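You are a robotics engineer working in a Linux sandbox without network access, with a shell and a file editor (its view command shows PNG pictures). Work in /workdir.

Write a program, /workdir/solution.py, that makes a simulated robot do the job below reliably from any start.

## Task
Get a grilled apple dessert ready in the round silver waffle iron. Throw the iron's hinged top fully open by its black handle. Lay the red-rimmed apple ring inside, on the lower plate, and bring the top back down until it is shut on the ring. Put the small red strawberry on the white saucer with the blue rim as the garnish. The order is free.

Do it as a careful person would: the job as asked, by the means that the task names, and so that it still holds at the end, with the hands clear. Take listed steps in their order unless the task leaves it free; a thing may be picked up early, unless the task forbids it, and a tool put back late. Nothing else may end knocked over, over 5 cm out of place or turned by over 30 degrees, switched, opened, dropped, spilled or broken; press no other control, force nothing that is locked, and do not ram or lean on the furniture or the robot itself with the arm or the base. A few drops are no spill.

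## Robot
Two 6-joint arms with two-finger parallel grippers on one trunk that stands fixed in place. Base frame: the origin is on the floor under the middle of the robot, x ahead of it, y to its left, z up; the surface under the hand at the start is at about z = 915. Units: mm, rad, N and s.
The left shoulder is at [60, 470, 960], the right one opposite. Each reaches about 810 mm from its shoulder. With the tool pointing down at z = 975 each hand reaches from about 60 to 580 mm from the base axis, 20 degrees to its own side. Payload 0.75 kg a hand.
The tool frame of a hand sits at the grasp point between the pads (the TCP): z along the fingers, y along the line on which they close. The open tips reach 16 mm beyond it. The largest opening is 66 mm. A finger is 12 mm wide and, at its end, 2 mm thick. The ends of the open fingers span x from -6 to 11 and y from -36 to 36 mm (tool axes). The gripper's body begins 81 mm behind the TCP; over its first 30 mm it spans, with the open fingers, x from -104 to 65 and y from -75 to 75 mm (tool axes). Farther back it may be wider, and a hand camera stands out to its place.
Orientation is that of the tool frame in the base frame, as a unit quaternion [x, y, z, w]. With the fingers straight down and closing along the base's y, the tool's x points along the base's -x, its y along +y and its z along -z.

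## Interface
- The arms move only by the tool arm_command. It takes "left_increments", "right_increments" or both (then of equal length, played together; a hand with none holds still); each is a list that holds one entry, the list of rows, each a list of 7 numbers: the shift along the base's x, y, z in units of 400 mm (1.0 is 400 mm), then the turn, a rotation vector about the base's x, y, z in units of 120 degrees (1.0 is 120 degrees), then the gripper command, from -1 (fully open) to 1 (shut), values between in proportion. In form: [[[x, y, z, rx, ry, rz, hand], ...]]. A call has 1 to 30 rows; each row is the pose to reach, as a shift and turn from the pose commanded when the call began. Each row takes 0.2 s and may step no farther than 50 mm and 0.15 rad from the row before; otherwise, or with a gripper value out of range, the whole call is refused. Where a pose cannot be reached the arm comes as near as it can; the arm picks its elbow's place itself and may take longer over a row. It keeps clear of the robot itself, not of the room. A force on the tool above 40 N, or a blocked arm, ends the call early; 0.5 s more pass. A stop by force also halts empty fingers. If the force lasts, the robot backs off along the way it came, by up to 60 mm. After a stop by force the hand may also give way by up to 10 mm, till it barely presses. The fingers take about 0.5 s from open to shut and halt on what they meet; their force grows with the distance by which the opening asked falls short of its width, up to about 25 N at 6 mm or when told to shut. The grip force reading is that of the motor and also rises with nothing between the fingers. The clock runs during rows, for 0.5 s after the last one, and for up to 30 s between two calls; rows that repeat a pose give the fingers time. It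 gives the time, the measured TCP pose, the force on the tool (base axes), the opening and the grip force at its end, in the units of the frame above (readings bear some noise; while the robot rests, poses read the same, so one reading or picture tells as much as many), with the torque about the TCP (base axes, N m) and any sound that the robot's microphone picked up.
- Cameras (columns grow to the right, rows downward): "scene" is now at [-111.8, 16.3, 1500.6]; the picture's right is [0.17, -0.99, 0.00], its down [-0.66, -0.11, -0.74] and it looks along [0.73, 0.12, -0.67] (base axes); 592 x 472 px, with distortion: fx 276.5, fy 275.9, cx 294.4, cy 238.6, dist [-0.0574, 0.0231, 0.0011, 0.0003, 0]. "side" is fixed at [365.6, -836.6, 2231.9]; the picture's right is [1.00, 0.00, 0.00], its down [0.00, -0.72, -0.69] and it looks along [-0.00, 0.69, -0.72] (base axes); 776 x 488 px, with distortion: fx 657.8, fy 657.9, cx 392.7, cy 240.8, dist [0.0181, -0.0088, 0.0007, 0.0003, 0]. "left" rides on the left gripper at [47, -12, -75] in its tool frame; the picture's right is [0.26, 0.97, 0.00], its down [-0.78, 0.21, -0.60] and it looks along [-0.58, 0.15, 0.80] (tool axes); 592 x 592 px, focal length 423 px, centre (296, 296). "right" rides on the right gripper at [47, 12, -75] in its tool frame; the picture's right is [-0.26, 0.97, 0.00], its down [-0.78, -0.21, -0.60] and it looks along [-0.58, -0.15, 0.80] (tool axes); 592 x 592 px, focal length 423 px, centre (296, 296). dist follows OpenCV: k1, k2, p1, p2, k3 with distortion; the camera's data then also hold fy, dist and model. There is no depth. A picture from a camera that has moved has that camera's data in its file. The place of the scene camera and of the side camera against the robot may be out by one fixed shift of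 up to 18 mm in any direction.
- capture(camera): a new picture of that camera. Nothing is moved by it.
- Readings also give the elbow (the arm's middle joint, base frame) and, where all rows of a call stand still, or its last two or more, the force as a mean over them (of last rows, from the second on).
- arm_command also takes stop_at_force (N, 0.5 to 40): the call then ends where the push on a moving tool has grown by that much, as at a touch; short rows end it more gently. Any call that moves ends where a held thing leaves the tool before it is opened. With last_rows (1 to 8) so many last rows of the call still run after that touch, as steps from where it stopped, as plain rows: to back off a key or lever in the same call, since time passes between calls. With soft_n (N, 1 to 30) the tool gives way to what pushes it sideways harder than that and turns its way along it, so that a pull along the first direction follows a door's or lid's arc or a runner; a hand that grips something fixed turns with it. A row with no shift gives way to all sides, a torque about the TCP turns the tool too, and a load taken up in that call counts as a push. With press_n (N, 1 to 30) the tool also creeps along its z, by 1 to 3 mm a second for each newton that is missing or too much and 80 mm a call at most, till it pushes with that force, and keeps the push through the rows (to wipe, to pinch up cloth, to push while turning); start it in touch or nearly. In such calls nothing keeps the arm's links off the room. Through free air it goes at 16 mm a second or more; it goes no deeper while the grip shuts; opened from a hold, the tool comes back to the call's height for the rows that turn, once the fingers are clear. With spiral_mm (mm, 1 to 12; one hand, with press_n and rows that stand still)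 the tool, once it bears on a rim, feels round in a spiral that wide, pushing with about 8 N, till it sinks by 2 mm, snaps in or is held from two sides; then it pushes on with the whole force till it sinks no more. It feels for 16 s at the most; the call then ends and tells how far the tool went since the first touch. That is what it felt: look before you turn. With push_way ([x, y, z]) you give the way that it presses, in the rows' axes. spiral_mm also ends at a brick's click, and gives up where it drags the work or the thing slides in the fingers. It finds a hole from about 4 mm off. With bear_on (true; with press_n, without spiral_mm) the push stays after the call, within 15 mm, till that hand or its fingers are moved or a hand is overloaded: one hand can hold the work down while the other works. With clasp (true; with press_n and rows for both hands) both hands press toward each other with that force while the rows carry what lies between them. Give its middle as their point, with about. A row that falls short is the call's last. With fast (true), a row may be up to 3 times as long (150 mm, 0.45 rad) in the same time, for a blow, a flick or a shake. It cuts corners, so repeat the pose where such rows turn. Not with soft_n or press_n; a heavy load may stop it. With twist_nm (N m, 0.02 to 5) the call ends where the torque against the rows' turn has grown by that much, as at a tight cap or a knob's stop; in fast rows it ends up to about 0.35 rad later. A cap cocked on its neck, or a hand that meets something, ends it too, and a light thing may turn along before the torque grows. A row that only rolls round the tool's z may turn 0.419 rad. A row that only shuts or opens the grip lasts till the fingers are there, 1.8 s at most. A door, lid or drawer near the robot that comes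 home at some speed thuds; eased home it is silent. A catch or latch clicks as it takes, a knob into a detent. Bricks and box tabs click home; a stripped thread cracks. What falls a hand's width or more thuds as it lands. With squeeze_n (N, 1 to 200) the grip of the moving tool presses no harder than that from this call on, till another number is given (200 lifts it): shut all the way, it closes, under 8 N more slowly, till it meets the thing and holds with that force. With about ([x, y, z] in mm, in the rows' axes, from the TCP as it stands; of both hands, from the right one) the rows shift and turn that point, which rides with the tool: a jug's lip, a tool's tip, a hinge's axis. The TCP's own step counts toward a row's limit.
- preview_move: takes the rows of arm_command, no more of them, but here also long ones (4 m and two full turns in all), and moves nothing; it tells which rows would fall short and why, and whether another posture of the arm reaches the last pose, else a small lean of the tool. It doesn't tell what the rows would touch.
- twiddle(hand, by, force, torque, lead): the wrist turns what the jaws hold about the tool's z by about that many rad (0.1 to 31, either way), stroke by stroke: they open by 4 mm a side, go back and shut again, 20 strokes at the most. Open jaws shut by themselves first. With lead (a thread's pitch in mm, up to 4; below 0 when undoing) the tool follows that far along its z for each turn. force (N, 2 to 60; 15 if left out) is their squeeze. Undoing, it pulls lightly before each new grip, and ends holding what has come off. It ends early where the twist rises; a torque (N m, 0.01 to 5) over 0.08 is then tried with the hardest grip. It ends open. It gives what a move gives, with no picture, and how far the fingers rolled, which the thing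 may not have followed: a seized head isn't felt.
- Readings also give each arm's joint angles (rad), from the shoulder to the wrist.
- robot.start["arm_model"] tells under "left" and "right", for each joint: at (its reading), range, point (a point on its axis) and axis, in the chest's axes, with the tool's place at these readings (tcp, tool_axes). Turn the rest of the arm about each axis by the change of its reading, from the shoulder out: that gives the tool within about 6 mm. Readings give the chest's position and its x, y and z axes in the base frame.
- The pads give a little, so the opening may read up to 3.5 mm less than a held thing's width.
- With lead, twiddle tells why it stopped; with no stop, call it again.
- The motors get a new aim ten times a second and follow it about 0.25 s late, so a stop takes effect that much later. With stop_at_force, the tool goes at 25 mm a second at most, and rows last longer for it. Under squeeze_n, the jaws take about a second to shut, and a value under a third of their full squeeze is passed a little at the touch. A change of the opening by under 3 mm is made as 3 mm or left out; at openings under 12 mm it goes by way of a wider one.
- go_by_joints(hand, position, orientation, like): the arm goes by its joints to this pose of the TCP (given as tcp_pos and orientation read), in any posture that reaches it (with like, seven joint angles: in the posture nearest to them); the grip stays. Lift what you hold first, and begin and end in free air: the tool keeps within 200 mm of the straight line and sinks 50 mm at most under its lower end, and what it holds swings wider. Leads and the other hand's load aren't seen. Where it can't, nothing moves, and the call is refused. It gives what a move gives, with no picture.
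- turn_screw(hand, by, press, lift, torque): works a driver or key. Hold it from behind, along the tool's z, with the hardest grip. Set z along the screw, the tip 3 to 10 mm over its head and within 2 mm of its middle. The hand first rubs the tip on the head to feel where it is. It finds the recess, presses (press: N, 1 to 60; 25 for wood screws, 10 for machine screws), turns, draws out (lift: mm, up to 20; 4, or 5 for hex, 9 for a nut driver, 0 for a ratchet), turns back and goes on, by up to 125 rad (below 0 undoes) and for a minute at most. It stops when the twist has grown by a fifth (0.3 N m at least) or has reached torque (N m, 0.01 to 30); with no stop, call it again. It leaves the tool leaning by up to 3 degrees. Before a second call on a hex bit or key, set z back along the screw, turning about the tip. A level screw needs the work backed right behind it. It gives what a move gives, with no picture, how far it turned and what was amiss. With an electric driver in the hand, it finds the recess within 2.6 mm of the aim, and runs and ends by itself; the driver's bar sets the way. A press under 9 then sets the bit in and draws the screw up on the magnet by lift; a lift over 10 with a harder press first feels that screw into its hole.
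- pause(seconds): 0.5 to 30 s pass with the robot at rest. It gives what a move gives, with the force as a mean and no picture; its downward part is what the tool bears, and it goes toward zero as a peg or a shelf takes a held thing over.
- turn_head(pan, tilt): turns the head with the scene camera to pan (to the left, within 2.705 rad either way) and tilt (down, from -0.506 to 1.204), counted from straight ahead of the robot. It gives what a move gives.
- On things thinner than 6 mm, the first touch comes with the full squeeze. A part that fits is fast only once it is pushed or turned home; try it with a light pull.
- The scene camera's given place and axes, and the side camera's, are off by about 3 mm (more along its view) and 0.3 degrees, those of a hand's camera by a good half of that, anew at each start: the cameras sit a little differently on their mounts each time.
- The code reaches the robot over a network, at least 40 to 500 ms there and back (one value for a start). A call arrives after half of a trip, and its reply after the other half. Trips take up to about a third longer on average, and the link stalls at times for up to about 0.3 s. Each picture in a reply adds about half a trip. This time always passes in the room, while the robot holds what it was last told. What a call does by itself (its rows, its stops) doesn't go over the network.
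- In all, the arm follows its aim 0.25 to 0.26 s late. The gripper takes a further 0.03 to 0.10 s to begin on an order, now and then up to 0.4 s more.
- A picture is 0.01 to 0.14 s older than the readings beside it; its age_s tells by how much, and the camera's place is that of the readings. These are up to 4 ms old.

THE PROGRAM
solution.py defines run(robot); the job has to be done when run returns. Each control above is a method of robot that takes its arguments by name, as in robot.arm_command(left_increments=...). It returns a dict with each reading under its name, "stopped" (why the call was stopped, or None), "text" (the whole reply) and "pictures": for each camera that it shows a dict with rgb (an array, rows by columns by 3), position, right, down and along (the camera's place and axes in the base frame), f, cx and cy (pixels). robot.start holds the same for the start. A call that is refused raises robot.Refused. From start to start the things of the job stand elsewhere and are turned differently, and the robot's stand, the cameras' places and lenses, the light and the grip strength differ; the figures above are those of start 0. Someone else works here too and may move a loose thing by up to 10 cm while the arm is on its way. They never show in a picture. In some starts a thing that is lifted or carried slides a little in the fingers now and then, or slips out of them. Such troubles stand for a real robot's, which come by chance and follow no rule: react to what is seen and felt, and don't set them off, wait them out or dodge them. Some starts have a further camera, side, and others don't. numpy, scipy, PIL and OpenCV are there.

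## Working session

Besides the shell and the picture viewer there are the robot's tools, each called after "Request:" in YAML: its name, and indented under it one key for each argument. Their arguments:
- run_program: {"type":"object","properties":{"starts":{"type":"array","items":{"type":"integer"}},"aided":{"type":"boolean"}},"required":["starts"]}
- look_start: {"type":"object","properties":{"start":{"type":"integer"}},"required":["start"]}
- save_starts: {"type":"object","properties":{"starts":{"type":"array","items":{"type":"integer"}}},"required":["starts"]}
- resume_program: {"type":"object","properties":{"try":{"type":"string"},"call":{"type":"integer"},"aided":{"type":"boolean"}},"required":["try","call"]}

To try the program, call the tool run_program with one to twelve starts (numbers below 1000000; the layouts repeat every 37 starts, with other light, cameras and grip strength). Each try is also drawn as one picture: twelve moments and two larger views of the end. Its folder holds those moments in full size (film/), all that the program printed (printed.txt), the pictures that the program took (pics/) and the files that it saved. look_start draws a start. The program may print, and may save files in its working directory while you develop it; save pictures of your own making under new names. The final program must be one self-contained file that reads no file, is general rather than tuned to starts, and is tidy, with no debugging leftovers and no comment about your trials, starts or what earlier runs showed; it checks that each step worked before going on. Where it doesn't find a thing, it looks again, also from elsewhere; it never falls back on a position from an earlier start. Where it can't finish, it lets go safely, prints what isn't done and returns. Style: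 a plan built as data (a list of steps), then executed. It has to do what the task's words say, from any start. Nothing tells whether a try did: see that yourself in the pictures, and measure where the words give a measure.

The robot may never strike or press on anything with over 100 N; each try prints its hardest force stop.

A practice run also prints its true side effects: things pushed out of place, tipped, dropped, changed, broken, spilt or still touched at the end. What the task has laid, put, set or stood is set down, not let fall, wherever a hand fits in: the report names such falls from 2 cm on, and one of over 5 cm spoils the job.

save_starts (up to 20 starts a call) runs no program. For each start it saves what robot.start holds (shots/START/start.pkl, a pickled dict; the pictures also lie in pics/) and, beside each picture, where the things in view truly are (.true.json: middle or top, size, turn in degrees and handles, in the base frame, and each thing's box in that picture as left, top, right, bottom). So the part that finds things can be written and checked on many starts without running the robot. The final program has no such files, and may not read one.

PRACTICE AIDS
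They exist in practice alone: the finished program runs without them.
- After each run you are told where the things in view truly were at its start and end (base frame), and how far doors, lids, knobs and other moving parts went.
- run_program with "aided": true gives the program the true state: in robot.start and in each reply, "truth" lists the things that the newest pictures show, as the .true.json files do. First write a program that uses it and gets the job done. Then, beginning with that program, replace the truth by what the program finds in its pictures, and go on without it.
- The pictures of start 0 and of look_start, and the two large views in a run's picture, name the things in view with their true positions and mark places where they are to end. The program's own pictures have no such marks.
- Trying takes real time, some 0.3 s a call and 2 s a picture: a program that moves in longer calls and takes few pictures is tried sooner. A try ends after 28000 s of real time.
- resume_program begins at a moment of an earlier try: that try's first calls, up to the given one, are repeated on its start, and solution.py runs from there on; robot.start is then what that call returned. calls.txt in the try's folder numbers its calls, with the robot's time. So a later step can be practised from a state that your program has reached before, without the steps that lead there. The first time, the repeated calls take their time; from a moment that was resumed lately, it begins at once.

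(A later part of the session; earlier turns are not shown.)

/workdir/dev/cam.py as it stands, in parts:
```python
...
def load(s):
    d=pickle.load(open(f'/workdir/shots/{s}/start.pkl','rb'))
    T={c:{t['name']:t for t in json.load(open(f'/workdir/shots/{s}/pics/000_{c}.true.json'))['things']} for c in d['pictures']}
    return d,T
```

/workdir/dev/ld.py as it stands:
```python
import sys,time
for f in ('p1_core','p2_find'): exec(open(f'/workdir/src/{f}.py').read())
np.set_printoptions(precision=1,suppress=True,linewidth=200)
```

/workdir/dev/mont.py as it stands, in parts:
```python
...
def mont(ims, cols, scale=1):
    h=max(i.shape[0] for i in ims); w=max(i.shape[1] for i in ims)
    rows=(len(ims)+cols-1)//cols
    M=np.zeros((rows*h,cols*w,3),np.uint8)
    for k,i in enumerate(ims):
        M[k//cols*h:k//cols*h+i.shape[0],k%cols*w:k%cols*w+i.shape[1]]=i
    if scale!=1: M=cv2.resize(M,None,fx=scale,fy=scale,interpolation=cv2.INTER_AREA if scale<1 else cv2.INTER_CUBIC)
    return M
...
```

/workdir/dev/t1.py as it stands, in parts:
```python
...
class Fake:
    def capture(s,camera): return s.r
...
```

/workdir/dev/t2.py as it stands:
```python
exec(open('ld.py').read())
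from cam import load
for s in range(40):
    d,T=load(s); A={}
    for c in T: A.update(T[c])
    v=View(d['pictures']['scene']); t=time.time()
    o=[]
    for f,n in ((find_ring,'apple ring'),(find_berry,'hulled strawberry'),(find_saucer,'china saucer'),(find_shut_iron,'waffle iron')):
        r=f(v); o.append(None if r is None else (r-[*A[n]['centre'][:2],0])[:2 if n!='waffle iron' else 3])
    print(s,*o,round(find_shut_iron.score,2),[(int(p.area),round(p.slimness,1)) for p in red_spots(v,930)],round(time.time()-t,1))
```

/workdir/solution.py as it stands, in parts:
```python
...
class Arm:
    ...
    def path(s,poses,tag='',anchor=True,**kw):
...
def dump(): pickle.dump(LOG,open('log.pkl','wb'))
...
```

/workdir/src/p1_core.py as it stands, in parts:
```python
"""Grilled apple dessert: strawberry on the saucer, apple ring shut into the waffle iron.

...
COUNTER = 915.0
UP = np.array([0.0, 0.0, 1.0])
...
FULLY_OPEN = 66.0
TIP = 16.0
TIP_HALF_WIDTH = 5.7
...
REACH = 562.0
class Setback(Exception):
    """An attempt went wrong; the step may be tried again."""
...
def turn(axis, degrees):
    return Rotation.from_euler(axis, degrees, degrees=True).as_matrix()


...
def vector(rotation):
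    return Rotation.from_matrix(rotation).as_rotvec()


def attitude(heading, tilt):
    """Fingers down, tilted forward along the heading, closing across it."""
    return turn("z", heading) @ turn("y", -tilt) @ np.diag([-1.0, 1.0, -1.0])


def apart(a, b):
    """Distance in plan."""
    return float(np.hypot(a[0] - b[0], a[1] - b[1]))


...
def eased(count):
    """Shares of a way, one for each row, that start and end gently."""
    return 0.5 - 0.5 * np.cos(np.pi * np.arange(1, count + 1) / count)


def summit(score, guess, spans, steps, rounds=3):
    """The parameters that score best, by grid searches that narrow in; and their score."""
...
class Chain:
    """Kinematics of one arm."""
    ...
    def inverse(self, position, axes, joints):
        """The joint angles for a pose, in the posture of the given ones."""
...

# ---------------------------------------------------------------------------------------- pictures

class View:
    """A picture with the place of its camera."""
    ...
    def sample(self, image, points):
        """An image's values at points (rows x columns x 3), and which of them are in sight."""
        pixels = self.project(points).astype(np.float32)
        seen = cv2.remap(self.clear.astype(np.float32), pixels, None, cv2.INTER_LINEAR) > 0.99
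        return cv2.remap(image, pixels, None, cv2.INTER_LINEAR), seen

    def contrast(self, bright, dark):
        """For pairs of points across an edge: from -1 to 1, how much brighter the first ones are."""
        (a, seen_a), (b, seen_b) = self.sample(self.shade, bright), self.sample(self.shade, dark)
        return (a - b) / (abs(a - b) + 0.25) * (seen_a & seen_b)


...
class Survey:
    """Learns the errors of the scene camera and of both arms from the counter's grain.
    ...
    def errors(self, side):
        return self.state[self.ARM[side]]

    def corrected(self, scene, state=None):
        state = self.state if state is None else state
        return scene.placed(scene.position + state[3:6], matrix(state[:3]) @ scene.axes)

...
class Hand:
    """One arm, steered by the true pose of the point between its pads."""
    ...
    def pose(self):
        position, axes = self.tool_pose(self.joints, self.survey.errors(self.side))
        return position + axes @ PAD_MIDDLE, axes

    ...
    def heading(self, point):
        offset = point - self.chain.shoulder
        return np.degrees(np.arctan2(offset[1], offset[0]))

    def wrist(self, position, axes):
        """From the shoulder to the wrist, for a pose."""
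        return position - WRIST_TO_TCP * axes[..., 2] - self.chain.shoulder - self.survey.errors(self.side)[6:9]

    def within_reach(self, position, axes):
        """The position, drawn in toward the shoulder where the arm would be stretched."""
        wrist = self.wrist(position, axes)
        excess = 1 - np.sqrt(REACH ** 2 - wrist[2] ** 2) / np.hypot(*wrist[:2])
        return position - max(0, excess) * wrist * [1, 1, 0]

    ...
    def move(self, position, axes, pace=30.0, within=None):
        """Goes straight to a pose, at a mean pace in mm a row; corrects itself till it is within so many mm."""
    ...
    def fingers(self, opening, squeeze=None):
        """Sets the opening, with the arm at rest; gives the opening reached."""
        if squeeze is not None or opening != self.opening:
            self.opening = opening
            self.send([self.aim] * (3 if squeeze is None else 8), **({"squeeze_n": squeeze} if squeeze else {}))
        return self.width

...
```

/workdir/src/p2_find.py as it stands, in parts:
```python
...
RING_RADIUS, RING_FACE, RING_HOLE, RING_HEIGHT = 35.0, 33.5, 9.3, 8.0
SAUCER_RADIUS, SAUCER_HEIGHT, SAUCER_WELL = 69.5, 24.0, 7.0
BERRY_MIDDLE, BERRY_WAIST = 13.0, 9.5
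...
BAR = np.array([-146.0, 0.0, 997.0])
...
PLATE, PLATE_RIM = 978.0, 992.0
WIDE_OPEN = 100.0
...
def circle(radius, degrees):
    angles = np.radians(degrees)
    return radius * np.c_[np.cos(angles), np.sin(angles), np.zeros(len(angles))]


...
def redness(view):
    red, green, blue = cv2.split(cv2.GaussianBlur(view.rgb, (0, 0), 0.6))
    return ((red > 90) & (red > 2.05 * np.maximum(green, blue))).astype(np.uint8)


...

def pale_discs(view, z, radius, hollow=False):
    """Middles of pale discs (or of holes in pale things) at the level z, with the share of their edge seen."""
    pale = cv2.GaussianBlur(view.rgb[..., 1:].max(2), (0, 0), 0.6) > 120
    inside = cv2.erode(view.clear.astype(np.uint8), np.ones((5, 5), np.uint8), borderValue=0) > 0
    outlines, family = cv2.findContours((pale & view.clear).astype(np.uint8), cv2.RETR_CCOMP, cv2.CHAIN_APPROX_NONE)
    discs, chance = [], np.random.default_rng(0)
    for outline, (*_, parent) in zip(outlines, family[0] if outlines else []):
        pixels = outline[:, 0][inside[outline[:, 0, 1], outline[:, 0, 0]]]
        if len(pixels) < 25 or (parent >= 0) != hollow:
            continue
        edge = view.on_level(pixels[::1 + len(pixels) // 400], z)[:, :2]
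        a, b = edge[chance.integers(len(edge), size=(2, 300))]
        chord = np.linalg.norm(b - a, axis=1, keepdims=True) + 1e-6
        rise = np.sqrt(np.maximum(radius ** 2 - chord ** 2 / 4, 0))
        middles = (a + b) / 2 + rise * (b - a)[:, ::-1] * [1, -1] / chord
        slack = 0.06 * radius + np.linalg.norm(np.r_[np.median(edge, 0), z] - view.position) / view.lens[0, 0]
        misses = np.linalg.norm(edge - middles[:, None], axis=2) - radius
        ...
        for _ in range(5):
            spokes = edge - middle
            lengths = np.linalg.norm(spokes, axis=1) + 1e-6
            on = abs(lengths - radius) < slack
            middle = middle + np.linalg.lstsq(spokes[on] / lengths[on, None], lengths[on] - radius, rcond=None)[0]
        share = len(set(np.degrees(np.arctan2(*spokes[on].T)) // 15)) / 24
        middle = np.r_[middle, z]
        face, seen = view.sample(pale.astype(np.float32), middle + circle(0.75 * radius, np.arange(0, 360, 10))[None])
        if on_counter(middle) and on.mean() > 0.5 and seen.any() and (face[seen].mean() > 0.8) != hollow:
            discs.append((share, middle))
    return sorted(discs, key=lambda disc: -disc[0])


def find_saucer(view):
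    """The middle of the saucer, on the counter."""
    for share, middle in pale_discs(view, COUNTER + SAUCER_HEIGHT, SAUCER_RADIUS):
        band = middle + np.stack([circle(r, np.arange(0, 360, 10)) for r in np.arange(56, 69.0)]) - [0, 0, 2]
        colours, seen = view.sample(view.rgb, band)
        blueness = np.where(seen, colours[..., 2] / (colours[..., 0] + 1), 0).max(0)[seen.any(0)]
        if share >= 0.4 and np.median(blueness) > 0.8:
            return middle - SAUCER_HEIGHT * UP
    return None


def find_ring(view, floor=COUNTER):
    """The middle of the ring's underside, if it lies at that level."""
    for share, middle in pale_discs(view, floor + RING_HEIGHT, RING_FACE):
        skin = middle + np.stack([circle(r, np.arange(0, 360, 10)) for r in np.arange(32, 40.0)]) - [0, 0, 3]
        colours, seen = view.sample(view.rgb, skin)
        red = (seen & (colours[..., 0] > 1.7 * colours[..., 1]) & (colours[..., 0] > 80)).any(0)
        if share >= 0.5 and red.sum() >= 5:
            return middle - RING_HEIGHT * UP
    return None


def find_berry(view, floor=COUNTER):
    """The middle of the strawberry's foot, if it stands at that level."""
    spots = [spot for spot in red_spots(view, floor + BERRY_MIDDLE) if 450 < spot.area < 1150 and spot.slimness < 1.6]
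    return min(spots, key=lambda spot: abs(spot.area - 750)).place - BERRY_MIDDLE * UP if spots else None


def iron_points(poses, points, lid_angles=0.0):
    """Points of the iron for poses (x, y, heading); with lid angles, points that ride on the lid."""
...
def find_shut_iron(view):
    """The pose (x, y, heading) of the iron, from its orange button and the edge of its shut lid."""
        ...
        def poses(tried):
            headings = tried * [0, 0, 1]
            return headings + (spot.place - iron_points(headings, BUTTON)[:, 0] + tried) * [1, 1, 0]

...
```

```bash
cd /workdir/src; python3 - <<'E'
s=open('p2_find.py').read()
a=s.index("def find_saucer"); b=s.index("def find_berry")
s=s[:a]+'''def find_saucer(view):
    """The middle of the saucer, on the counter."""
    view = copy.copy(view)
    view.clear = view.clear & (cv2.dilate(redness(view), np.ones((7, 7), np.uint8)) == 0)
    for share, middle in pale_discs(view, COUNTER + SAUCER_HEIGHT, SAUCER_RADIUS):
        colours, seen = view.sample(view.rgb, middle + circle(52, np.arange(0, 360, 10))[None])
        if share >= 0.3 and seen.any() and np.median(colours[seen][:, 2] / (colours[seen][:, 0] + 1)) > 0.6:
            return middle - SAUCER_HEIGHT * UP
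    return None


def find_ring(view, floor=COUNTER):
    """The middle of the ring's underside, if it lies at that level: a pale face, a red skin and a hole."""
    for share, middle in pale_discs(view, floor + RING_HEIGHT, RING_FACE):
        rounds = middle + np.stack([circle(r, np.arange(0, 360, 10)) for r in np.arange(4, 40.0)])
        colours, seen = view.sample(view.rgb, rounds)
        red = seen & (colours[..., 0] > 1.7 * colours[..., 1]) & (colours[..., 0] > 80)
        if share >= 0.5 and red[28:].any(0).sum() >= 5 and colours[0, :, 1].min() < 0.7 * np.median(colours[18, :, 1]):
            return middle - RING_HEIGHT * UP
    return None


'''+s[b:]
s=s.replace('''def pale_discs(view, z, radius, hollow=False):
    """Middles of pale discs (or of holes in pale things) at the level z, with the share of their edge seen."""''','''def pale_discs(view, z, radius):
    """Pale discs of that radius at the level z: the share of their edge that is seen, and their middles."""''')
s=s.replace("if len(pixels) < 25 or (parent >= 0) != hollow:","if len(pixels) < 25 or parent >= 0:").replace("(face[seen].mean() > 0.8) != hollow","face[seen].mean() > 0.8")
open('p2_find.py','w').write(s)
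E
cd ../dev; python3 t2.py | sed 's/np.float64//g' | cut -d'[' -f1-5 | head -40
cat > t4.py <<'E'
exec(open('ld.py').read())
from cam import load
d,T=load(0); C=Chain(d,'left')
LEVEL=np.array([[0,0,1.],[-1,0,0],[0,-1,0]])
def att(h,p,s): return turn('z',h)@turn('y',p)@turn('z',s)@LEVEL
def ev(iron,s0,p1,s1,depth=7):
    q=C.inverse(np.array([300,470,1160.]),att(0,60,0),C.rest); out=[]
    for th in np.arange(0,101,5):
        R=att(iron[2],np.interp(th,[0,45,88,100],[35,35,p1+6,p1]),np.interp(th,[0,45,88],[s0,s0,s1])); p=iron_points(iron,BAR,th)[0,0]-depth*R[:,2]
        q=C.inverse(p,R,q); out.append(np.r_[np.linalg.norm(p-200*R[:,2]-C.shoulder),q])
    return np.array(out)
for iron in [(553,210,0),(553,260,0),(553,310,0),(553,410,0),(553,510,0),(553,610,0),(603,360,0),(603,460,0)]:
    res=[]
    for p1 in (12,8,4,0,-4,-8,-12,-16):
        for s1 in np.arange(-35,36,5):
            try: o=ev(np.array(iron,float),np.clip(s1,-15,15),p1,s1)
            except Setback: continue
            if abs(o[:,5]).min()>0.2: res.append((max(o[:,0].max(),560)-p1*0.1+abs(s1)*0.02,p1,int(s1),o))
    res.sort(key=lambda r:r[0])
    for r in res[:2]: print(iron,r[1:3],'d',r[3][:,0].max().round(),'q5min',abs(r[3][:,5]).min().round(2),'q0',np.degrees(r[3][0,1:]),'q1',np.degrees(r[3][-1,1:]))
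E
python3 t4.py
```

```text
0 [16.2 10.9] [14.9  8.8] [14.4  8.2] [17.7 13.5  0.8] 0.67 
1 [9.2 0.3] [10.6 -2.8] [ 9.2 -5.2] [15.5  5.2  0.1] 0.67 
2 [7.  9.5] [3.  7.7] [3.2 9.3] [ 8.4 14.7 -0.9] 0.67 
3 [-4.4  1.5] [-8.9 -1.1] [-6.3 -1.2] [-5.9  5.  -1.6] 0.52 
4 [7.5 5.9] [4.8 4.4] [3.  5.9] [ 8.1  6.3 -0.7] 0.65 
5 [12.1 -2.2] [11.1 -4.5] [ 9.1 -1.5] [13.2 -0.4 -0.3] 0.7 
6 [21.7  0. ] [21.8 -3.1] [18.2 -1.9] [24.8  2.1 -0.8] 0.7 
7 [20.5 -3.1] [16.  -3.1] [17.1 -4.9] [20.4  0.5 -0.2] 0.7 
8 [18.   1.3] [11.7 -4.6] [14.4 -2.5] [23.1  5.7 -0.7] 0.59 
9 [ 6.3 -4.6] [ 4.7 -6.8] [ -1.9 -10.5] [ 8.9 -4.1 -1. ] 0.66 
10 [2.8 7.8] [-0.4  5.8] [1.  5.4] [ 1.4 12.7 -0. ] 0.68 
11 [14.7 -2.6] [13.8 -4.7] [13.5 -3.3] [15.3 -1.6 -1.2] 0.64 
12 [10.7 -1.3] [ 6.2 -3.9] [ 7.5 -1.8] [10.   2.9 -0.1] 0.69 
13 [-1.6  8.4] [0.1 8.4] [-0.4  7.1] [ 3.9 17.3 -0.7] 0.64 
14 [5.3 6.3] [8.4 5.5] [4.  2.6] [10.4 13.1 -0.1] 0.67 
15 [10.  11.8] [11.2 10.3] [12.7  9.3] [16.1 19.  -0.3] 0.64 
16 [1.8 3.6] [ 0.8 -0.7] [ 2.4 -6.5] [ 9.3  7.2 -0.4] 0.63 
17 [10.4 -7.5] [12.1 -9.9] [ 10.9 -13.2] [12.4 -4.  -0.1] 0.67 
18 [4.  0.1] [ 1.3 -3.2] [-0.9 -2.5] [10.6  2.7 -0.2] 0.63 
19 [-2.2  7.5] [-3.1  7.1] [-5.7  9.3] [ 2.  10.1 -0.6] 0.67 
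20 [ 2.5 -5. ] [ 3.8 -6.8] [ 2.5 -6.4] [ 3.2 -2.6 -0.7] 0.69 
21 [-0.3 -8.4] [ -1.4 -10.1] [-2.9 -8.9] [-1.1 -8.1 -1.3] 0.65 
22 [19.9  6.1] [15.5  2. ] [14.2  1.5] [26.5  9.2 -0.4] 0.65 
23 [10.1 -8. ] [  8.8 -10. ] [ 6.4 -8.2] [11.8 -8.3 -1.1] 0.69 
24 [5.9 4.6] [1.9 2.9] [0.7 0.4] [10.4 11.3 -0.2] 0.62 
25 [-0.8  7. ] [-2.5  6.4] [-4.  8.] [-1.1  8.1 -1.6] 0.68 
26 [0.3 9. ] [1.4 8.4] [-0.9  8.3] [-1.1  8.5 -1.1] 0.65 
27 [-0.9  7.7] [-0.9  5.3] [-2.1  6.1] [ 5.5 13.8 -0.4] 0.66 
28 [1.8 1.4] [ 4.  -1.3] [ 2.5 -1. ] [ 2.6  4.8 -0.2] 0.65 
29 [17.9  1.8] [17.3 -4. ] [11.9 -4.7] [23.   1.6 -1.9] 0.69 
30 [2.3 7.1] [2.5 5.7] [0.7 8.1] [ 0.5  7.9 -1.1] 0.69 
31 [ 2.2 14.7] [ 0.2 12.5] [ 0. 17.] [ 3.1 16.3 -0.2] 0.66 
32 [9.5 9. ] [11.6  4.6] [6.3 4.1] [11.8  9.8 -1. ] 0.69 
33 [-0.5  7.2] [0.6 5.4] [-0.9  4.3] [ 0.3 10.1 -1.6] 0.7 
34 [24.   9.2] [20.7  7.1] [23.1  0.7] [27.8 16.6  0.2] 0.61 
35 [14.4  2.6] [11.   0.7] [10.7  1.8] [16.9  6.4  0.1] 0.64 
36 [4.1 8.7] [6.9 5.6] [4.7 5.8] [ 7.  12.9 -0.4] 0.66 
37 [ 1.9 13.4] [-1.   9.5] [-1.9  7.7] [ 5.3 17.5 -0.3] 0.62 
38 [5.9 1.6] [ 5.5 -2.1] [ 2.9 -3.6] [12.4  4.4 -0.4] 0.66 
39 [ 8.8 11.6] [5.4 9.3] [ 6.4 11.1] [ 7.5 15.5 -0.2] 0.7 
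(553, 410, 0) (12, 0) d 558.0 q5min 0.3 q0 [ 18.6 -26.  143.8 -61.1  17.3 160.8] q1 [  7.6  20.3  57.3 -17.3  25.6 107.3]
(553, 410, 0) (12, -15) d 559.0 q5min 0.26 q0 [  2.  -26.4 145.   65.9  14.7  25.9] q1 [ 0.8 21.  56.5 31.5 28.1 61.7]
(553, 510, 0) (12, 0) d 556.0 q5min 0.23 q0 [-12.7 -27.2 144.7  52.2  13.2  31.1] q1 [-5.1 19.8 58.1 12.1 24.7 77.8]
(553, 510, 0) (12, -5) d 558.0 q5min 0.38 q0 [-18.  -25.9 143.9  65.4  21.7  15.3] q1 [-7.4 20.4 57.1 27.4 27.4 63.7]
(553, 610, 0) (8, 5) d 558.0 q5min 0.37 q0 [-34.4 -19.7 139.1  69.8  24.5   1.4] q1 [-15.3  22.3  57.   29.   21.3  60.5]
(553, 610, 0) (8, 10) d 556.0 q5min 0.28 q0 [-30.  -21.2 140.6  67.2  16.    6.3] q1 [-13.   21.7  57.9   9.4  18.5  79.2]
(603, 360, 0) (-4, 0) d 573.0 q5min 0.23 q0 [ 25.8 -12.5 132.6 -70.3  22.2 174.3] q1 [ 12.5  32.3  48.9 -69.5  13.3 158.1]
(603, 360, 0) (0, -5) d 577.0 q5min 0.22 q0 [ 21.9 -13.8 133.9 -66.2  14.1 168.2] q1 [ 10.5  32.1  46.5 -25.7  12.7 115.1]
(603, 460, 0) (-12, -10) d 557.0 q5min 0.24 q0 [ -6.4 -16.4 136.6  70.1  16.3  16.8] q1 [ -3.   30.3  57.5 127.   16.3 -37.5]
(603, 460, 0) (-16, -10) d 554.0 q5min 0.24 q0 [ -6.4 -16.4 136.6  70.1  16.3  16.8] q1 [ -3.   31.2  58.8 140.5  20.5 -51.5]
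```

```bash
cd /workdir/src; cat >> p2_find.py <<'E'


def handle_outline(view, iron, lid_angle, beyond):
    """Points along both sides of the handle as the view sees it, so far beyond its surface."""
    bend = circle(HANDLE_BEND, np.linspace(180, 90, 6)) + [HANDLE_BEND, HANDLE_HALF - HANDLE_BEND, 0]
    half = np.vstack([np.linspace([0, 2, 0], bend[0], 8, endpoint=False), bend,
                      np.linspace(bend[-1], [30, HANDLE_HALF, 0], 8)[1:]])
    line = iron_points(iron, BAR + np.vstack([half[::-1] * [1, -1, 1], half]), lid_angle)[0]
    sides = np.cross(np.gradient(line, axis=0), line - view.position)
    sides *= (HANDLE_RADIUS + beyond) / np.linalg.norm(sides, axis=1, keepdims=True)
    return np.vstack([line + sides, line - sides])


def find_bar(view, iron, lid_angle):
    """The middle of the raised handle's bar, from its dark outline; it is near that lid angle's place."""
    shift = np.zeros(3)
    for beyond, span, step in ((3.0, 24, 2.0), (1.0, 3, 0.5)):
        outer, inner = (handle_outline(view, iron, lid_angle, side * beyond) for side in (1, -1))
        shift, score = summit(lambda tried: view.contrast(outer + tried[:, None], inner + tried[:, None]).mean(1),
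                              shift, [span] * 3, [step] * 3, rounds=2)
    find_bar.score = score
    return iron_points(iron, BAR, lid_angle)[0, 0] + shift if score > 0.25 else None


def lid_angle_at(iron, bar):
    """The lid's angle that brings the bar nearest to that place."""
    angles = np.arange(-5, WIDE_OPEN + 8, 0.1)
    return angles[np.linalg.norm(iron_points(iron, BAR, angles)[:, 0] - bar, axis=1).argmin()]
E
sed -i 's/^PLATE, PLATE_RIM = .*/HANDLE_RADIUS, HANDLE_HALF, HANDLE_BEND = 8.0, 35.0, 10.0\n&/' p2_find.py
cat > p3_job.py <<'E'


# ------------------------------------------------------------------------------------------ skills

# grip: the middle of the pads above the thing's foot; across: from its middle, along the closing line.
Food = namedtuple("Food", "name find grip across opening widths most_tilt")
BERRY = Food("strawberry", find_berry, BERRY_WAIST, 0.0, 48.0, (20, 36), 46)
RING = Food("apple ring", find_ring, 4.0, 22.3, 38.0, (17, 31), 32)
GENTLE, FIRM = 4.5, 15.0
LEVEL = np.array([[0, 0, 1.0], [-1, 0, 0], [0, -1, 0]])
HALF_WAY = 52.0
BAR_DEPTH = 5.0


class Job:
    def __init__(self, robot):
        self.robot = robot
        self.survey = Survey()
        self.left, self.right = self.hands = [Hand(robot, side, self.survey) for side in ("left", "right")]
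        self.iron = None

    # Getting about and searching

    def travel(self, hand, position, axes, height=COUNTER + 170):
        """Goes to a pose at no less than that height."""
        start, start_axes = hand.pose
        if apart(start, position) > 110:
            if start[2] < height - 15:
                hand.move(hand.within_reach(np.r_[start[:2], height], start_axes), start_axes)
            if position[2] < height - 15:
                hand.move(hand.within_reach(np.r_[position[:2], height], axes), axes)
        hand.move(hand.within_reach(position, axes), axes)

    def park(self, hand):
        place = hand.chain.shoulder + [160, 70 * np.sign(hand.chain.shoulder[1]), 220]
        if np.linalg.norm(hand.pose[0] - place) > 40:
            self.travel(hand, place, attitude(0, 0))

    def scene(self):
        return View(self.robot.capture(camera="scene")["pictures"]["scene"])

    def get_bearings(self):
        for hand in self.hands:
            self.park(hand)
        self.survey.reference = self.scene()
        for hand in self.hands:
            hand.look()

    def search(self, name, find):
        found = find(self.survey.corrected(self.scene()))
        if found is None:
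            raise Setback(f"the {name} is nowhere to be seen")
        return found

    # The food

    def grip_pose(self, hand, food, foot, tilt, side=1):
        """The pose in which the fingers hold a thing that rests at that place."""
        axes = attitude(hand.heading(foot), tilt)
        lean = np.radians(tilt)
        tip_height = 1.7 + TIP_HALF_WIDTH * np.sin(lean)
        beyond = (food.grip - tip_height) / np.cos(lean)
        return foot + food.grip * UP + side * food.across * axes[:, 1] - (TIP - beyond) * axes[:, 2], axes

    def tilt_for(self, hand, food, foot):
        """The least tilt with which the hand reaches a thing at that place and can look at it."""
        for tilt in range(14, 61, 2):
            position, axes = self.grip_pose(hand, food, foot, tilt)
            if max(np.linalg.norm(hand.wrist(position - back * axes[:, 2], axes)) for back in (0, 70)) <= REACH:
                return tilt
        return 90

    def pick(self, hand, food, foot, tilt, side):
        hand.fingers(FULLY_OPEN)
        for back in (150, 70):
            position, axes = self.grip_pose(hand, food, foot, tilt, 0)
            self.travel(hand, position - back * axes[:, 2], axes)
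            foot = food.find(hand.look(), foot[2])
            note("pick look", foot)
            if foot is None:
                raise Setback(f"the {food.name} isn't where it was")
        position, axes = self.grip_pose(hand, food, foot, tilt, side)
        hand.fingers(food.opening)
        hand.move(position - (10 + food.grip * 2) * axes[:, 2], axes, pace=12, within=0.7)
        peek(hand, "above")
        hand.move(position, axes, pace=4, within=1.2)
        peek(hand, "at")
        width = hand.fingers(0, GENTLE)
        peek(hand, "held")
        hand.move(position - 55 / axes[2, 2] * -axes[:, 2], axes, pace=12)
        peek(hand, "lifted")

    def set_down(self, hand, food, foot, tilt, side):
        position, axes = self.grip_pose(hand, food, foot, tilt, side)
        hand.move(position - 12 * axes[:, 2], axes, pace=12, within=1.0)
        peek(hand, "over")
        hand.move(position, axes, pace=3, within=1.5)
        peek(hand, "down")
        hand.fingers(food.opening)
        hand.move(position - 70 * axes[:, 2], axes, pace=8)
        hand.fingers(FULLY_OPEN)

    def garnish(self):
        berry, saucer = self.search(BERRY.name, find_berry), self.search("saucer", find_saucer)
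        tilt, _, hand = min((max(self.tilt_for(h, BERRY, berry), self.tilt_for(h, BERRY, saucer)), h.side, h) for h in self.hands)
        note("garnish", hand.side, tilt, berry, saucer)
        self.pick(hand, BERRY, berry, tilt, 0)
        for back in (110, 55):
            position, axes = self.grip_pose(hand, BERRY, saucer + SAUCER_WELL * UP, tilt, 0)
            self.travel(hand, position + back * UP, axes, COUNTER + 70)
            seen = find_saucer(hand.look())
            note("saucer", seen)
            saucer = saucer if seen is None else seen
        self.set_down(hand, BERRY, saucer + SAUCER_WELL * UP, tilt, 0)
        note("berry", find_berry(hand.look(), COUNTER + SAUCER_WELL))
        self.park(hand)

    def load(self):
        hand = self.left
        self.park(hand)
        ring = self.search(RING.name, find_ring)
        plate = np.r_[self.iron[:2], PLATE]
        tilt = max(self.tilt_for(hand, RING, ring), self.tilt_for(hand, RING, plate))
        side = -np.sign(attitude(hand.heading(ring), 0)[:, 1] @ (plate - ring))
        note("load", tilt, side, ring)
        self.pick(hand, RING, ring, tilt, side)
        position, axes = self.grip_pose(hand, RING, plate, tilt, side)
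        self.travel(hand, position - 40 * axes[:, 2], axes, position[2] + 38)
        hand.look()
        self.set_down(hand, RING, plate, tilt, side)
        note("ring", find_ring(hand.look(), PLATE))

    # The lid

    def view_iron(self):
        """A hand picture from in front of the iron and above it."""
        axes = attitude(self.iron[2], 10)
        self.travel(self.left, iron_points(self.iron, [-245, -40, 1185])[0, 0], axes)
        self.left.fingers(FULLY_OPEN)
        return self.left.look()

    def bar_at(self, lid_angle):
        return iron_points(self.iron, BAR, lid_angle)[0, 0]

    def handle_axes(self, pitch):
        """Fingers above and below the bar, swung out of the arm's plane so that the wrist stays bent."""
        bearing = self.left.heading(self.bar_at(WIDE_OPEN)) - self.iron[2]
        side = 1 if bearing < 0 else -1
        swing = bearing + side * (13.5 + np.degrees(self.survey.errors("left")[4]))
        return turn("z", self.iron[2]) @ turn("y", pitch) @ turn("z", swing) @ LEVEL * [-side, -side, 1]

    def top_pitch(self):
        """The steepest pitch at which the hand reaches the handle of the open lid."""
        for pitch in range(10, -16, -2):
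            axes = self.handle_axes(pitch)
            if np.linalg.norm(self.left.wrist(self.bar_at(WIDE_OPEN) - BAR_DEPTH * axes[:, 2], axes)) <= REACH:
                break
        return pitch

    def handle_pose(self, lid_angle, upper, back=0.0):
        axes = self.handle_axes(self.top_pitch() if upper else np.interp(lid_angle, [0, HALF_WAY], [38, 48]))
        return self.bar_at(lid_angle) - (BAR_DEPTH + back) * axes[:, 2], axes

    def arc(self, start, end, upper):
        angles = start + (end - start) * eased(int(abs(end - start) / 2.2) + 4)
        self.left.follow([self.handle_pose(angle, upper) for angle in angles], loaded=True)
E
cat > harness.py <<'E'


# ======================================================== DEV HARNESS
import pickle, time, traceback
np.set_printoptions(precision=1, suppress=True, linewidth=200)
LOG = []
def slim(r):
    r = dict(r)
    if 'pictures' in r:
        r['pictures'] = {c: {**p, 'rgb': cv2.imencode('.jpg', p['rgb'], [1, 96, cv2.IMWRITE_JPEG_SAMPLING_FACTOR, cv2.IMWRITE_JPEG_SAMPLING_FACTOR_444])[1]} for c, p in r['pictures'].items() if c != 'side' or 'taken' in r}
    return r
def note(*a):
    s = ' '.join(str(round(x, 2)) if isinstance(x, float) else str(x) for x in a)
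    LOG.append(dict(kind='note', text=s))
def peek(hand, tag):
    hand.robot.capture(camera=hand.side); LOG[-1]['tag'] = tag
class Spy:
    def __init__(s, robot):
        s.r = robot; s.start = robot.start; s.Refused = robot.Refused
        LOG.append(dict(kind='start', reply=slim(robot.start)))
    def __getattr__(s, name):
        def call(**kw):
            r = getattr(s.r, name)(**kw)
            LOG.append(dict(kind=name, args=kw, reply=slim(r), tag=''))
            return r
        return call
def _wrap():
    look, follow, learn = Hand.look, Hand.follow, Survey.learn
    def look2(h):
        v = look(h); e = [x for x in LOG if x['kind'] == 'capture'][-1]
        e.update(tag='look', position=v.position, axes=v.axes, clear=np.packbits(v.clear), state=h.survey.state.copy(), pose=h.pose, mount=h.mount - h.given_mount[0], ok=h.survey.ok, jump=h.survey.jump)
        return v
    def learn2(s, side, place):
        a = place(s.errors(side)); s.ok = learn(s, side, place); b = place(s.errors(side))
        s.jump = np.r_[b.position - a.position, np.degrees(vector(b.axes @ a.axes.T))]
        return s.ok
    def follow2(h, poses, **k):
        try: follow(h, poses, **k)
        finally: LOG[-1].update(goal=poses[-1], pose=h.pose, lagerr=h.lag_errors.copy(), side=h.side, loaded=k.get('loaded', False))
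    Hand.look, Hand.follow, Survey.learn = look2, follow2, learn2
_wrap()
_run = globals().get('experiment') or run
def run(robot):
    try: _run(Spy(robot))
    except Exception: print(traceback.format_exc()[-700:])
    finally: pickle.dump(LOG, open('log.pkl', 'wb'))
E
cat > x1.py <<'E'


def experiment(robot):
    j = Job(robot); h = j.left
    j.get_bearings()
    j.garnish()
    j.iron = j.search("iron", find_shut_iron); note('iron', j.iron)
    j.iron = find_shut_iron(j.view_iron()); note('iron', j.iron, find_shut_iron.score)
    j.travel(h, *j.handle_pose(0, False, 70)); h.look()
    h.fingers(36)
    h.move(*j.handle_pose(0, False, 25), pace=12, within=1.5); h.move(*j.handle_pose(0, False), pace=6, within=1.5); peek(h, 'at bar')
    h.fingers(0, FIRM); j.arc(0, HALF_WAY, False); peek(h, 'half')
    h.fingers(26); peek(h, 'loose')
    h.move(*j.handle_pose(HALF_WAY, True), pace=5, within=1.5); peek(h, 'turned')
    h.fingers(0, FIRM); j.arc(HALF_WAY, WIDE_OPEN, True); peek(h, 'top')
    h.fingers(34); peek(h, 'let go')
    h.move(*j.handle_pose(WIDE_OPEN, True, 35), pace=5)
    bar = find_bar(h.look(), j.iron, WIDE_OPEN); note('bar', bar, find_bar.score, j.bar_at(100), lid_angle_at(j.iron, bar))
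    h.move(*j.handle_pose(WIDE_OPEN, True, 140), pace=20)
    j.view_iron()
    j.load()
    j.view_iron()
    h.fingers(40)
    j.travel(h, *j.handle_pose(WIDE_OPEN, True, 140))
    h.move(*j.handle_pose(WIDE_OPEN, True, 45), pace=15, within=2)
    bar = find_bar(h.look(), j.iron, WIDE_OPEN); a = lid_angle_at(j.iron, bar); note('bar', bar, find_bar.score, j.bar_at(100), a)
    h.move(*j.handle_pose(a, True), pace=6, within=1.5); peek(h, 'at bar')
    for b in (88, 75, HALF_WAY):
        h.fingers(0, FIRM); j.arc(a, b, True); peek(h, 'arc'); a = b
        h.fingers(26); peek(h, 'loose')
    h.move(*j.handle_pose(HALF_WAY, False), pace=5, within=1.5); peek(h, 'turned')
    h.fingers(0, FIRM); j.arc(HALF_WAY, 5, False); peek(h, 'low')
    h.fingers(26); peek(h, 'loose')
    j.arc(5, 0, False); peek(h, 'shut'); h.fingers(40); peek(h, 'open')
    h.move(*j.handle_pose(0, False, 70), pace=8)
    note('iron', find_shut_iron(j.view_iron()), find_shut_iron.score)
    j.park(h)
E
cat > /workdir/dev/rl.py <<'E'
import pickle,cv2,numpy as np,glob,sys
np.set_printoptions(precision=1,suppress=True,linewidth=200)
def loadlog(n,s='*'):
    L=pickle.load(open(glob.glob(f'/workdir/runs/{int(n):03d}_start{s}/log.pkl')[0],'rb'))
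    for e in L:
        for p in e.get('reply',{}).get('pictures',{}).values(): p['rgb']=cv2.imdecode(p['rgb'],1)
    return L
def truth(e):
    t=e.get('reply',{}).get('truth') or []
    return {x['name']:x for x in (t.get('things',t) if isinstance(t,dict) else t)}
def tstr(e):
    T=truth(e); o=[]
    if 'waffle iron lid' in T: o.append(f"lid {T['waffle iron lid']['now']}")
    for n,k in(('waffle iron','I'),('apple ring','R'),('hulled strawberry','B'),('china saucer','S')):
        if n in T: o.append(k+str([int(x) for x in T[n]['centre']]).replace(' ','')+(f"t{T[n]['tilt']}" if T[n].get('tilt') else '')+(f"y{T[n]['yaw']}" if k=='I' and T[n]['yaw']!=-90 else ''))
    return ' '.join(o)
def listing(L,a=0,b=10**9,moves=True):
    for i,e in enumerate(L):
        if not a<=i<=b: continue
        if e['kind']=='note': print(i,'#',e['text'])
        elif e['kind']=='capture': print(i,'pic',e['args']['camera'],e['tag'],*((e['ok'],e['jump']) if 'ok' in e else ()),tstr(e))
        elif e['kind']=='arm_command' and (moves or e['reply']['stopped']):
            sd=[k for k in e['args'] if 'incr' in k][0].split('_')[0]; r=e['reply']
            if 'goal' in e: print(i,sd[0],'L' if e['loaded'] else '',e['goal'][0].round(),'err',e['pose'][0]-e['goal'][0],'F',np.array(r[sd+'_wrist_force']).round(),'w',r[sd+'_width'],r['stopped'] or '')
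            else: print(i,sd[0],'w',r[sd+'_width'],r[sd+'_gripper_force'],r['stopped'] or '')
def show(L,idx,out='/workdir/dev/m1.png',cols=4,scale=0.6,gamma=0.8):
    from mont import mont
    ims=[]
    for i in idx:
        e=L[i]; p=list(e['reply']['pictures'].values())[0]
        im=np.clip(255*(p['rgb'][:,:,::-1]/255.)**gamma,0,255).astype(np.uint8).copy()
        cv2.putText(im,f"{i} {e['tag']}",(5,20),0,0.7,(0,255,0),2); ims.append(im)
    cv2.imwrite(out,mont(ims,cols,scale))
if __name__=='__main__':
    L=loadlog(sys.argv[1],sys.argv[2]); listing(L,*[int(x) for x in sys.argv[3:]])
E
cat p1_core.py p2_find.py p3_job.py x1.py harness.py > ../solution.py; python3 -c "import sys; sys.path.insert(0,'..'); import solution"
```

```text
(no output)
```

Request:
run_program:
  starts: [0]
  aided: true

```text
start 0: the program ran to its end; ended at 152 s after 97 calls; force stops 0; side effects: apple ring is still touched; picture: runs/007_start0/film.png
truly, at the start (base frame, mm): waffle iron lid middle [543.0, 510.0, 1001.0], turned to -0.0 degrees (shut 0.0, open 100.0); apple ring middle [453.0, 296.0, 919.0], turned -15.0 degrees; hulled strawberry middle [341.0, 114.0, 930.0], turned -30.0 degrees; china saucer middle [342.0, -52.0, 927.0], turned 136.0 degrees; waffle iron power button middle [421.0, 532.0, 940.0], slid to -0.0 (shut 0.0, open 3.0); waffle iron middle [553.0, 510.0, 957.0], turned -90.0 degrees; frother start button middle [606.0, -460.0, 946.0], slid to -0.0 (shut 0.0, open 3.0); frother jug middle [680.0, -485.0, 1005.0], turned -90.0 degrees; candle drawer middle [490.0, 425.0, 777.0], slid to 0.0 (shut 0.0, open 384.0); milk frother middle [666.0, -460.0, 929.0], turned -90.0 degrees; corn cup middle [587.0, -241.0,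 953.0], turned -140.0 degrees; spice drawer middle [490.0, -325.0, 777.0], slid to 0.0 (shut 0.0, open 384.0)
truly, at the end (base frame, mm): waffle iron lid middle [685.0, 510.0, 1109.0], turned to 96.8 degrees (shut 0.0, open 100.0); apple ring middle [455.0, 295.0, 919.0], turned -15.0 degrees; hulled strawberry middle [350.0, -58.0, 939.0], turned -38.0 degrees; china saucer middle [343.0, -52.0, 927.0], turned 136.0 degrees; candle drawer middle [490.0, 425.0, 777.0], slid to 0.0 (shut 0.0, open 384.0); waffle iron power button middle [421.0, 532.0, 940.0], slid to -0.0 (shut 0.0, open 3.0); waffle iron middle [552.0, 510.0, 957.0], turned -90.0 degrees; popper power button middle [654.0, -8.0, 984.0], slid to -0.0 (shut 0.0, open 3.0); waffle iron cord middle [794.0, 486.0, 963.0]; popcorn popper middle [697.0, -20.0, 1036.0], turned -90.0 degrees
truly, parts that move: waffle iron lid turns from 0 (shut) to 100 (open) degrees: -0 at the start, -0 to 96.8 on the way, 96.8 at the end; waffle iron power button slides from 0 (shut) to 3 (open) mm: -0 at the start, -0 to -0 on the way, -0 at the end; frother start button slides from 0 (shut) to 3 (open) mm: -0 at the start, -0 to -0 on the way, -0 at the end; candle drawer slides from 0 (shut) to 384 (open) mm: 0 at the start, 0 to 0 on the way, 0 at the end; spice drawer slides from 0 (shut) to 384 (open) mm: 0 at the start, 0 to 0 on the way, 0 at the end; popper power button slides from 0 (shut) to 3 (open) mm: -0 at the start, -0 to -0 on the way, -0 at the end; popper hood turns from 0 (shut) to 110 (open) degrees: -0 at the start, -0 to -0 on the way, -0 at the end
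Traceback (most recent call last):
  File "solution.py", line 869, in run
    try: _run(Spy(robot))
         ~~~~^^^^^^^^^^^^
  File "solution.py", line 809, in experiment
    j.load()
    ~~~~~~^^
  File "solution.py", line 748, in load
    self.pick(hand, RING, ring, tilt, side)
    ~~~~~~~~~^^^^^^^^^^^^^^^^^^^^^^^^^^^^^^
  File "solution.py", line 708, in pick
    hand.move(position, axes, pace=4, within=1.2)
    ~~~~~~~~~^^^^^^^^^^^^^^^^^^^^^^^^^^^^^^^^^^^^
  File "solution.py", line 425, in move
    raise Setback(f"the {self.side} hand doesn't get to its place")
<run_path>.Setback: the left hand doesn't get to its place
```

```bash
cd /workdir/dev; python3 rl.py 7 0
```

```text
1 l  [ 220.  540. 1180.] err [-1.   0.5  4.3] F [  3.  -1. -10.] w 65.9 
2 r  [ 220. -540. 1180.] err [-0.5  1.2  0.8] F [ 9. -2.  7.] w 65.9 
3 pic scene  lid -0.0 I[553,510,957] R[453,296,919] B[341,114,930] S[342,-52,927]
4 pic left look True [ 3.6  2.1 -2.9 -0.1  0.3 -1.9] lid -0.0 I[553,510,957] R[453,296,919] B[341,114,930] S[342,-52,927]
5 pic right look True [ 4.7  0.  -1.4  0.4 -2.6  2.3] lid -0.0 I[553,510,957] R[453,296,919] B[341,114,930] S[342,-52,927]
6 pic scene  lid -0.0 I[553,510,957] R[453,296,919] B[341,114,930] S[342,-52,927]
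7 pic scene  lid -0.0 I[553,510,957] R[453,296,919] B[341,114,930] S[342,-52,927]
8 # garnish left 18 [343.1 117.8 915. ] [344.4 -46.9 915. ]
9 l  [ 312.  156. 1076.] err [-3.3  1.2 -3.4] F [-8. 11. -7.] w 65.9 
10 pic left look True [ 1.6  6.5  3.2  0.3 -0.2  0.1] lid -0.0 I[553,510,957] R[453,296,919] B[341,114,930] S[342,-52,927]
11 # pick look [340.5 119.2 915. ]
12 l  [ 325.  138. 1000.] err [ 1.9  1.7 -1.9] F [ 2. -1.  8.] w 65.9 
13 pic left look True [ 0.3 -0.2  0.5  0.  -0.   0.1] lid -0.0 I[553,510,957] R[453,296,919] B[341,114,930] S[342,-52,927]
14 # pick look [340.6 119.3 915. ]
15 l w 48.0 0.0 
16 l  [333. 129. 961.] err [-1.8  0.8 -1.3] F [ 2. -1.  7.] w 48.0 
17 l  [333. 129. 961.] err [-1.3 -2.3  0.4] F [-9. 12. -3.] w 48.0 
18 l  [333. 129. 961.] err [-0.5 -0.6  1. ] F [  8. -12.  -2.] w 48.0 
19 l  [333. 129. 961.] err [0.2 0.  0.5] F [-9. 12. -4.] w 48.0 
20 pic left above lid -0.0 I[553,510,957] R[453,296,919] B[341,114,930] S[342,-52,927]
21 l  [339. 122. 934.] err [-0.2 -1.3  1.2] F [ 2. -2.  7.] w 48.0 
22 l  [339. 122. 934.] err [-1.7 -1.3 -1. ] F [-11.  13.  -3.] w 48.0 
23 l  [339. 122. 934.] err [0.5 0.2 0.7] F [ 1. -1. -8.] w 48.0 
24 pic left at lid -0.0 I[553,510,957] R[453,296,919] B[341,114,930] S[342,-52,927]
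25 l w 29.2 3.3 
26 pic left held lid -0.0 I[553,510,957] R[453,296,919] B[342,114,931] S[342,-52,927]
27 l  [328. 136. 989.] err [ 0.3 -1.1  0.7] F [  0.  -0. -10.] w 29.2 
28 pic left lifted lid -0.0 I[553,510,957] R[453,296,919] B[329,127,984] S[342,-52,927]
29 l  [ 324.  -10. 1051.] err [ 0.4  1.1 -4.8] F [-12.  25. -11.] w 29.2 
30 pic left look True [ 0.6  1.1  0.3  0.   0.1 -0.2] lid -0.0 R[453,296,919] B[325,-17,1040] S[342,-52,927]
31 # saucer [352.7 -51.4 915. ]
32 l  [342. -32. 996.] err [-1.3 -1.8 -3.9] F [-14.  23.  -7.] w 29.2 
33 pic left look True [ 0.1  0.2  0.2  0.1 -0.  -0.1] lid -0.0 R[453,296,919] B[340,-42,985] S[342,-52,927]
34 # saucer None
35 l  [349. -46. 952.] err [ 0.   1.8 -1. ] F [-2.  2.  4.] w 29.2 
36 l  [349. -46. 952.] err [-0.5  1.3 -2.1] F [-13.  26.  -7.] w 29.2 
37 l  [349. -46. 952.] err [ 0.3 -2.3  4.1] F [ -1.   4. -10.] w 29.2 
38 l  [349. -46. 952.] err [-1.2 -1.1  1.4] F [ 14. -28.   2.] w 29.2 
39 pic left over lid -0.0 R[453,296,919] B[348,-55,946] S[342,-52,927]
40 l  [351. -49. 941.] err [-1.1  1.6  1.6] F [-8. 12.  4.] w 29.2 
41 l  [351. -49. 941.] err [-0.8  1.4  1.5] F [-15.  24.   2.] w 29.2 
42 l  [351. -49. 941.] err [ 0.7 -0.4  1.8] F [-16.  26.  -0.] w 28.9 
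43 l  [351. -49. 941.] err [ 0.2 -1.3  1.9] F [ 15. -23.   1.] w 29.2 
44 pic left down lid -0.0 R[453,296,919] B[350,-58,939] S[342,-52,927]
45 l w 48.0 0.1 
46 l  [ 341.  -30. 1007.] err [ 0.9  2.6 -5.7] F [ 0. -0. -9.] w 48.0 
47 l w 65.9 0.0 
48 pic left look True [ 0.3 -0.3 -0.3 -0.   0.1  0. ] lid -0.0 R[453,296,919] B[350,-58,939] S[343,-52,927]
49 # berry [352.2 -53.3 922. ]
50 l  [ 320.   14. 1085.] err [0.4 0.6 1.5] F [ -0.   1. -10.] w 65.9 
51 l  [ 220.  540. 1180.] err [0.6 1.1 3.2] F [ -6.  -5. -14.] w 65.9 
52 pic scene  lid -0.0 I[553,510,957] R[453,296,919] B[350,-58,939] S[343,-52,927]
53 # iron [548.8 512.4  -1. ]
54 l  [ 303.  477. 1185.] err [-4.7  1.6  0.9] F [-10.   1. -12.] w 65.9 
55 pic left look True [-0.4 -0.5  0.5 -0.1 -0.1  0. ] lid -0.0 I[553,510,957] R[453,296,919] B[350,-58,939] S[343,-52,927]
56 # iron [550.  514.6  -0.2] 0.62
57 l  [ 346.  528. 1042.] err [ 1.6 -1.3  8.2] F [8. 5. 6.] w 65.9 
58 pic left look True [ 0.3 -0.4 -0.7 -0.1  0.1  0.2] lid -0.0 I[553,510,957] R[453,296,919] B[350,-58,939] S[343,-52,927]
59 l w 35.9 0.0 
60 l  [ 381.  520. 1015.] err [-0.8 -2.   1. ] F [-1.  2.  8.] w 35.9 
61 l  [ 381.  520. 1015.] err [-0.6  1.2 -2.1] F [-7. -7. -2.] w 35.9 
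62 l  [ 381.  520. 1015.] err [-0.6  0.9 -1.2] F [ 5. -1. -6.] w 35.9 
63 l  [ 381.  520. 1015.] err [-0.8  1.1 -1.1] F [10.  3.  1.] w 35.9 
64 l  [ 400.  516. 1000.] err [-1.3  0.8 -2.1] F [-11.  -3.  -2.] w 35.9 
65 l  [ 400.  516. 1000.] err [-0.9  1.1 -2.8] F [-12.  -6.  -4.] w 35.9 
66 l  [ 400.  516. 1000.] err [-1.4  1.2 -2.3] F [  2.  -1. -10.] w 35.9 
67 l  [ 400.  516. 1000.] err [-1.8  0.5 -1.4] F [  1.  -0. -10.] w 35.9 
68 pic left at bar lid -0.0 I[553,510,957] R[453,296,919] B[350,-58,939] S[343,-52,927]
69 l w 17.9 15.2 
70 l L [ 503.  516. 1200.] err [-2.3  1.2 -4. ] F [-19.  -5. -12.] w 17.9 
71 pic left half lid 50.5 I[553,510,957] R[453,296,919] B[350,-58,939] S[343,-52,927]
72 l w 26.1 0.5 
73 pic left loose lid 49.4 I[553,510,957] R[453,296,919] B[350,-58,939] S[343,-52,927]
74 l  [ 501.  516. 1197.] err [ 1.4  1.5 -6.3] F [16.  4.  4.] w 26.1 
75 l  [ 501.  516. 1197.] err [ 0.9  1.7 -6.3] F [17.  4.  3.] w 26.1 
76 l  [ 501.  516. 1197.] err [-0.1  1.1 -4.5] F [  3.  -2. -12.] w 26.9 
77 l  [ 501.  516. 1197.] err [ 0.1  1.  -4. ] F [  2.   2. -13.] w 26.9 
78 pic left turned lid 49.0 I[553,510,957] R[453,296,919] B[350,-58,939] S[343,-52,927]
79 l w 15.6 15.4 
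80 l L [ 703.  515. 1243.] err [ 0.6  2.8 -0.9] F [-19.  -4.  -6.] w 14.0 
81 pic left top lid 96.7 I[552,510,957] R[453,296,919] B[350,-58,939] S[343,-52,927]
82 l w 33.9 0.0 
83 pic left let go lid 96.8 I[552,510,957] R[453,296,919] B[350,-58,939] S[343,-52,927]
84 l  [ 669.  521. 1249.] err [-2.6  2.8  4.2] F [23.  6.  9.] w 33.9 
85 pic left look False [0. 0. 0. 0. 0. 0.] lid 96.8 I[552,510,957] R[453,296,919] B[350,-58,939] S[343,-52,927]
86 # bar [ 697.7  515.6 1243.4] 0.7894861 [ 708.2  514.  1242.3] 97.6
87 l  [ 568.  539. 1267.] err [-0.2  2.8 -1.2] F [17.  4.  8.] w 33.9 
88 l  [ 305.  476. 1185.] err [-1.4  0.9  0.9] F [12.  2. 10.] w 33.9 
89 l w 65.9 0.0 
90 pic left look True [-0.3  0.  -0.1  0.1 -0.  -0.1] lid 96.8 I[552,510,957] R[453,296,919] B[350,-58,939] S[343,-52,927]
91 l  [ 220.  540. 1180.] err [ 0.  -1.4  1.5] F [10.  2. 11.] w 65.9 
92 pic scene  lid 96.8 I[552,510,957] R[453,296,919] B[350,-58,939] S[343,-52,927]
93 # load 14 -1.0 [451.6 299.7 915. ]
94 l  [ 415.  316. 1079.] err [-0.8  2.7 -4. ] F [-14.   7.  -8.] w 65.9 
95 pic left look True [-0.4 -0.5  0.6  0.1  0.  -0. ] lid 96.8 I[552,510,957] R[453,296,919] B[350,-58,939] S[343,-52,927]
96 # pick look [453.  300.2 915. ]
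97 l  [ 434.  308. 1002.] err [-2.8  1.  -2. ] F [ 2. -2.  8.] w 65.9 
98 pic left look True [-0.2 -0.1 -0.3  0.  -0.   0. ] lid 96.8 I[552,510,957] R[453,296,919] B[350,-58,939] S[343,-52,927]
99 # pick look [453.  300.2 915. ]
100 l w 37.8 0.2 
101 l  [437. 283. 951.] err [-1.7 -0.6 -1.9] F [ 3. -0.  7.] w 37.8 
102 l  [437. 283. 951.] err [-0.4  1.  -2.4] F [-8.  4.  0.] w 37.8 
103 l  [437. 283. 951.] err [-0.8 -0.5 -0.3] F [-14.   8.  -3.] w 37.8 
104 l  [437. 283. 951.] err [ 0.3 -0.1  0.2] F [-12.   5.  -1.] w 37.8 
105 pic left above lid 96.8 I[552,510,957] R[453,296,919] B[350,-58,939] S[343,-52,927]
106 l  [441. 281. 934.] err [ 2.2 -0.1  6.2] F [ 1.  1. 14.] w 37.8 
107 l  [441. 281. 934.] err [ 2.2 -0.2  5.9] F [-0.  0. 17.] w 37.8 
108 l  [441. 281. 934.] err [ 2.  -0.2  5.8] F [ 1. -0. 16.] w 37.8 
109 l  [441. 281. 934.] err [ 1.7 -0.2  5.6] F [ 3. -0. 12.] w 38.2 
```

```bash
cd /workdir/dev; python3 -c "
from rl import *
L=loadlog(7,0); show(L,[13,24,30,33,44,55,58,68,81,85,90,105])"
```

```text
(no output)
```

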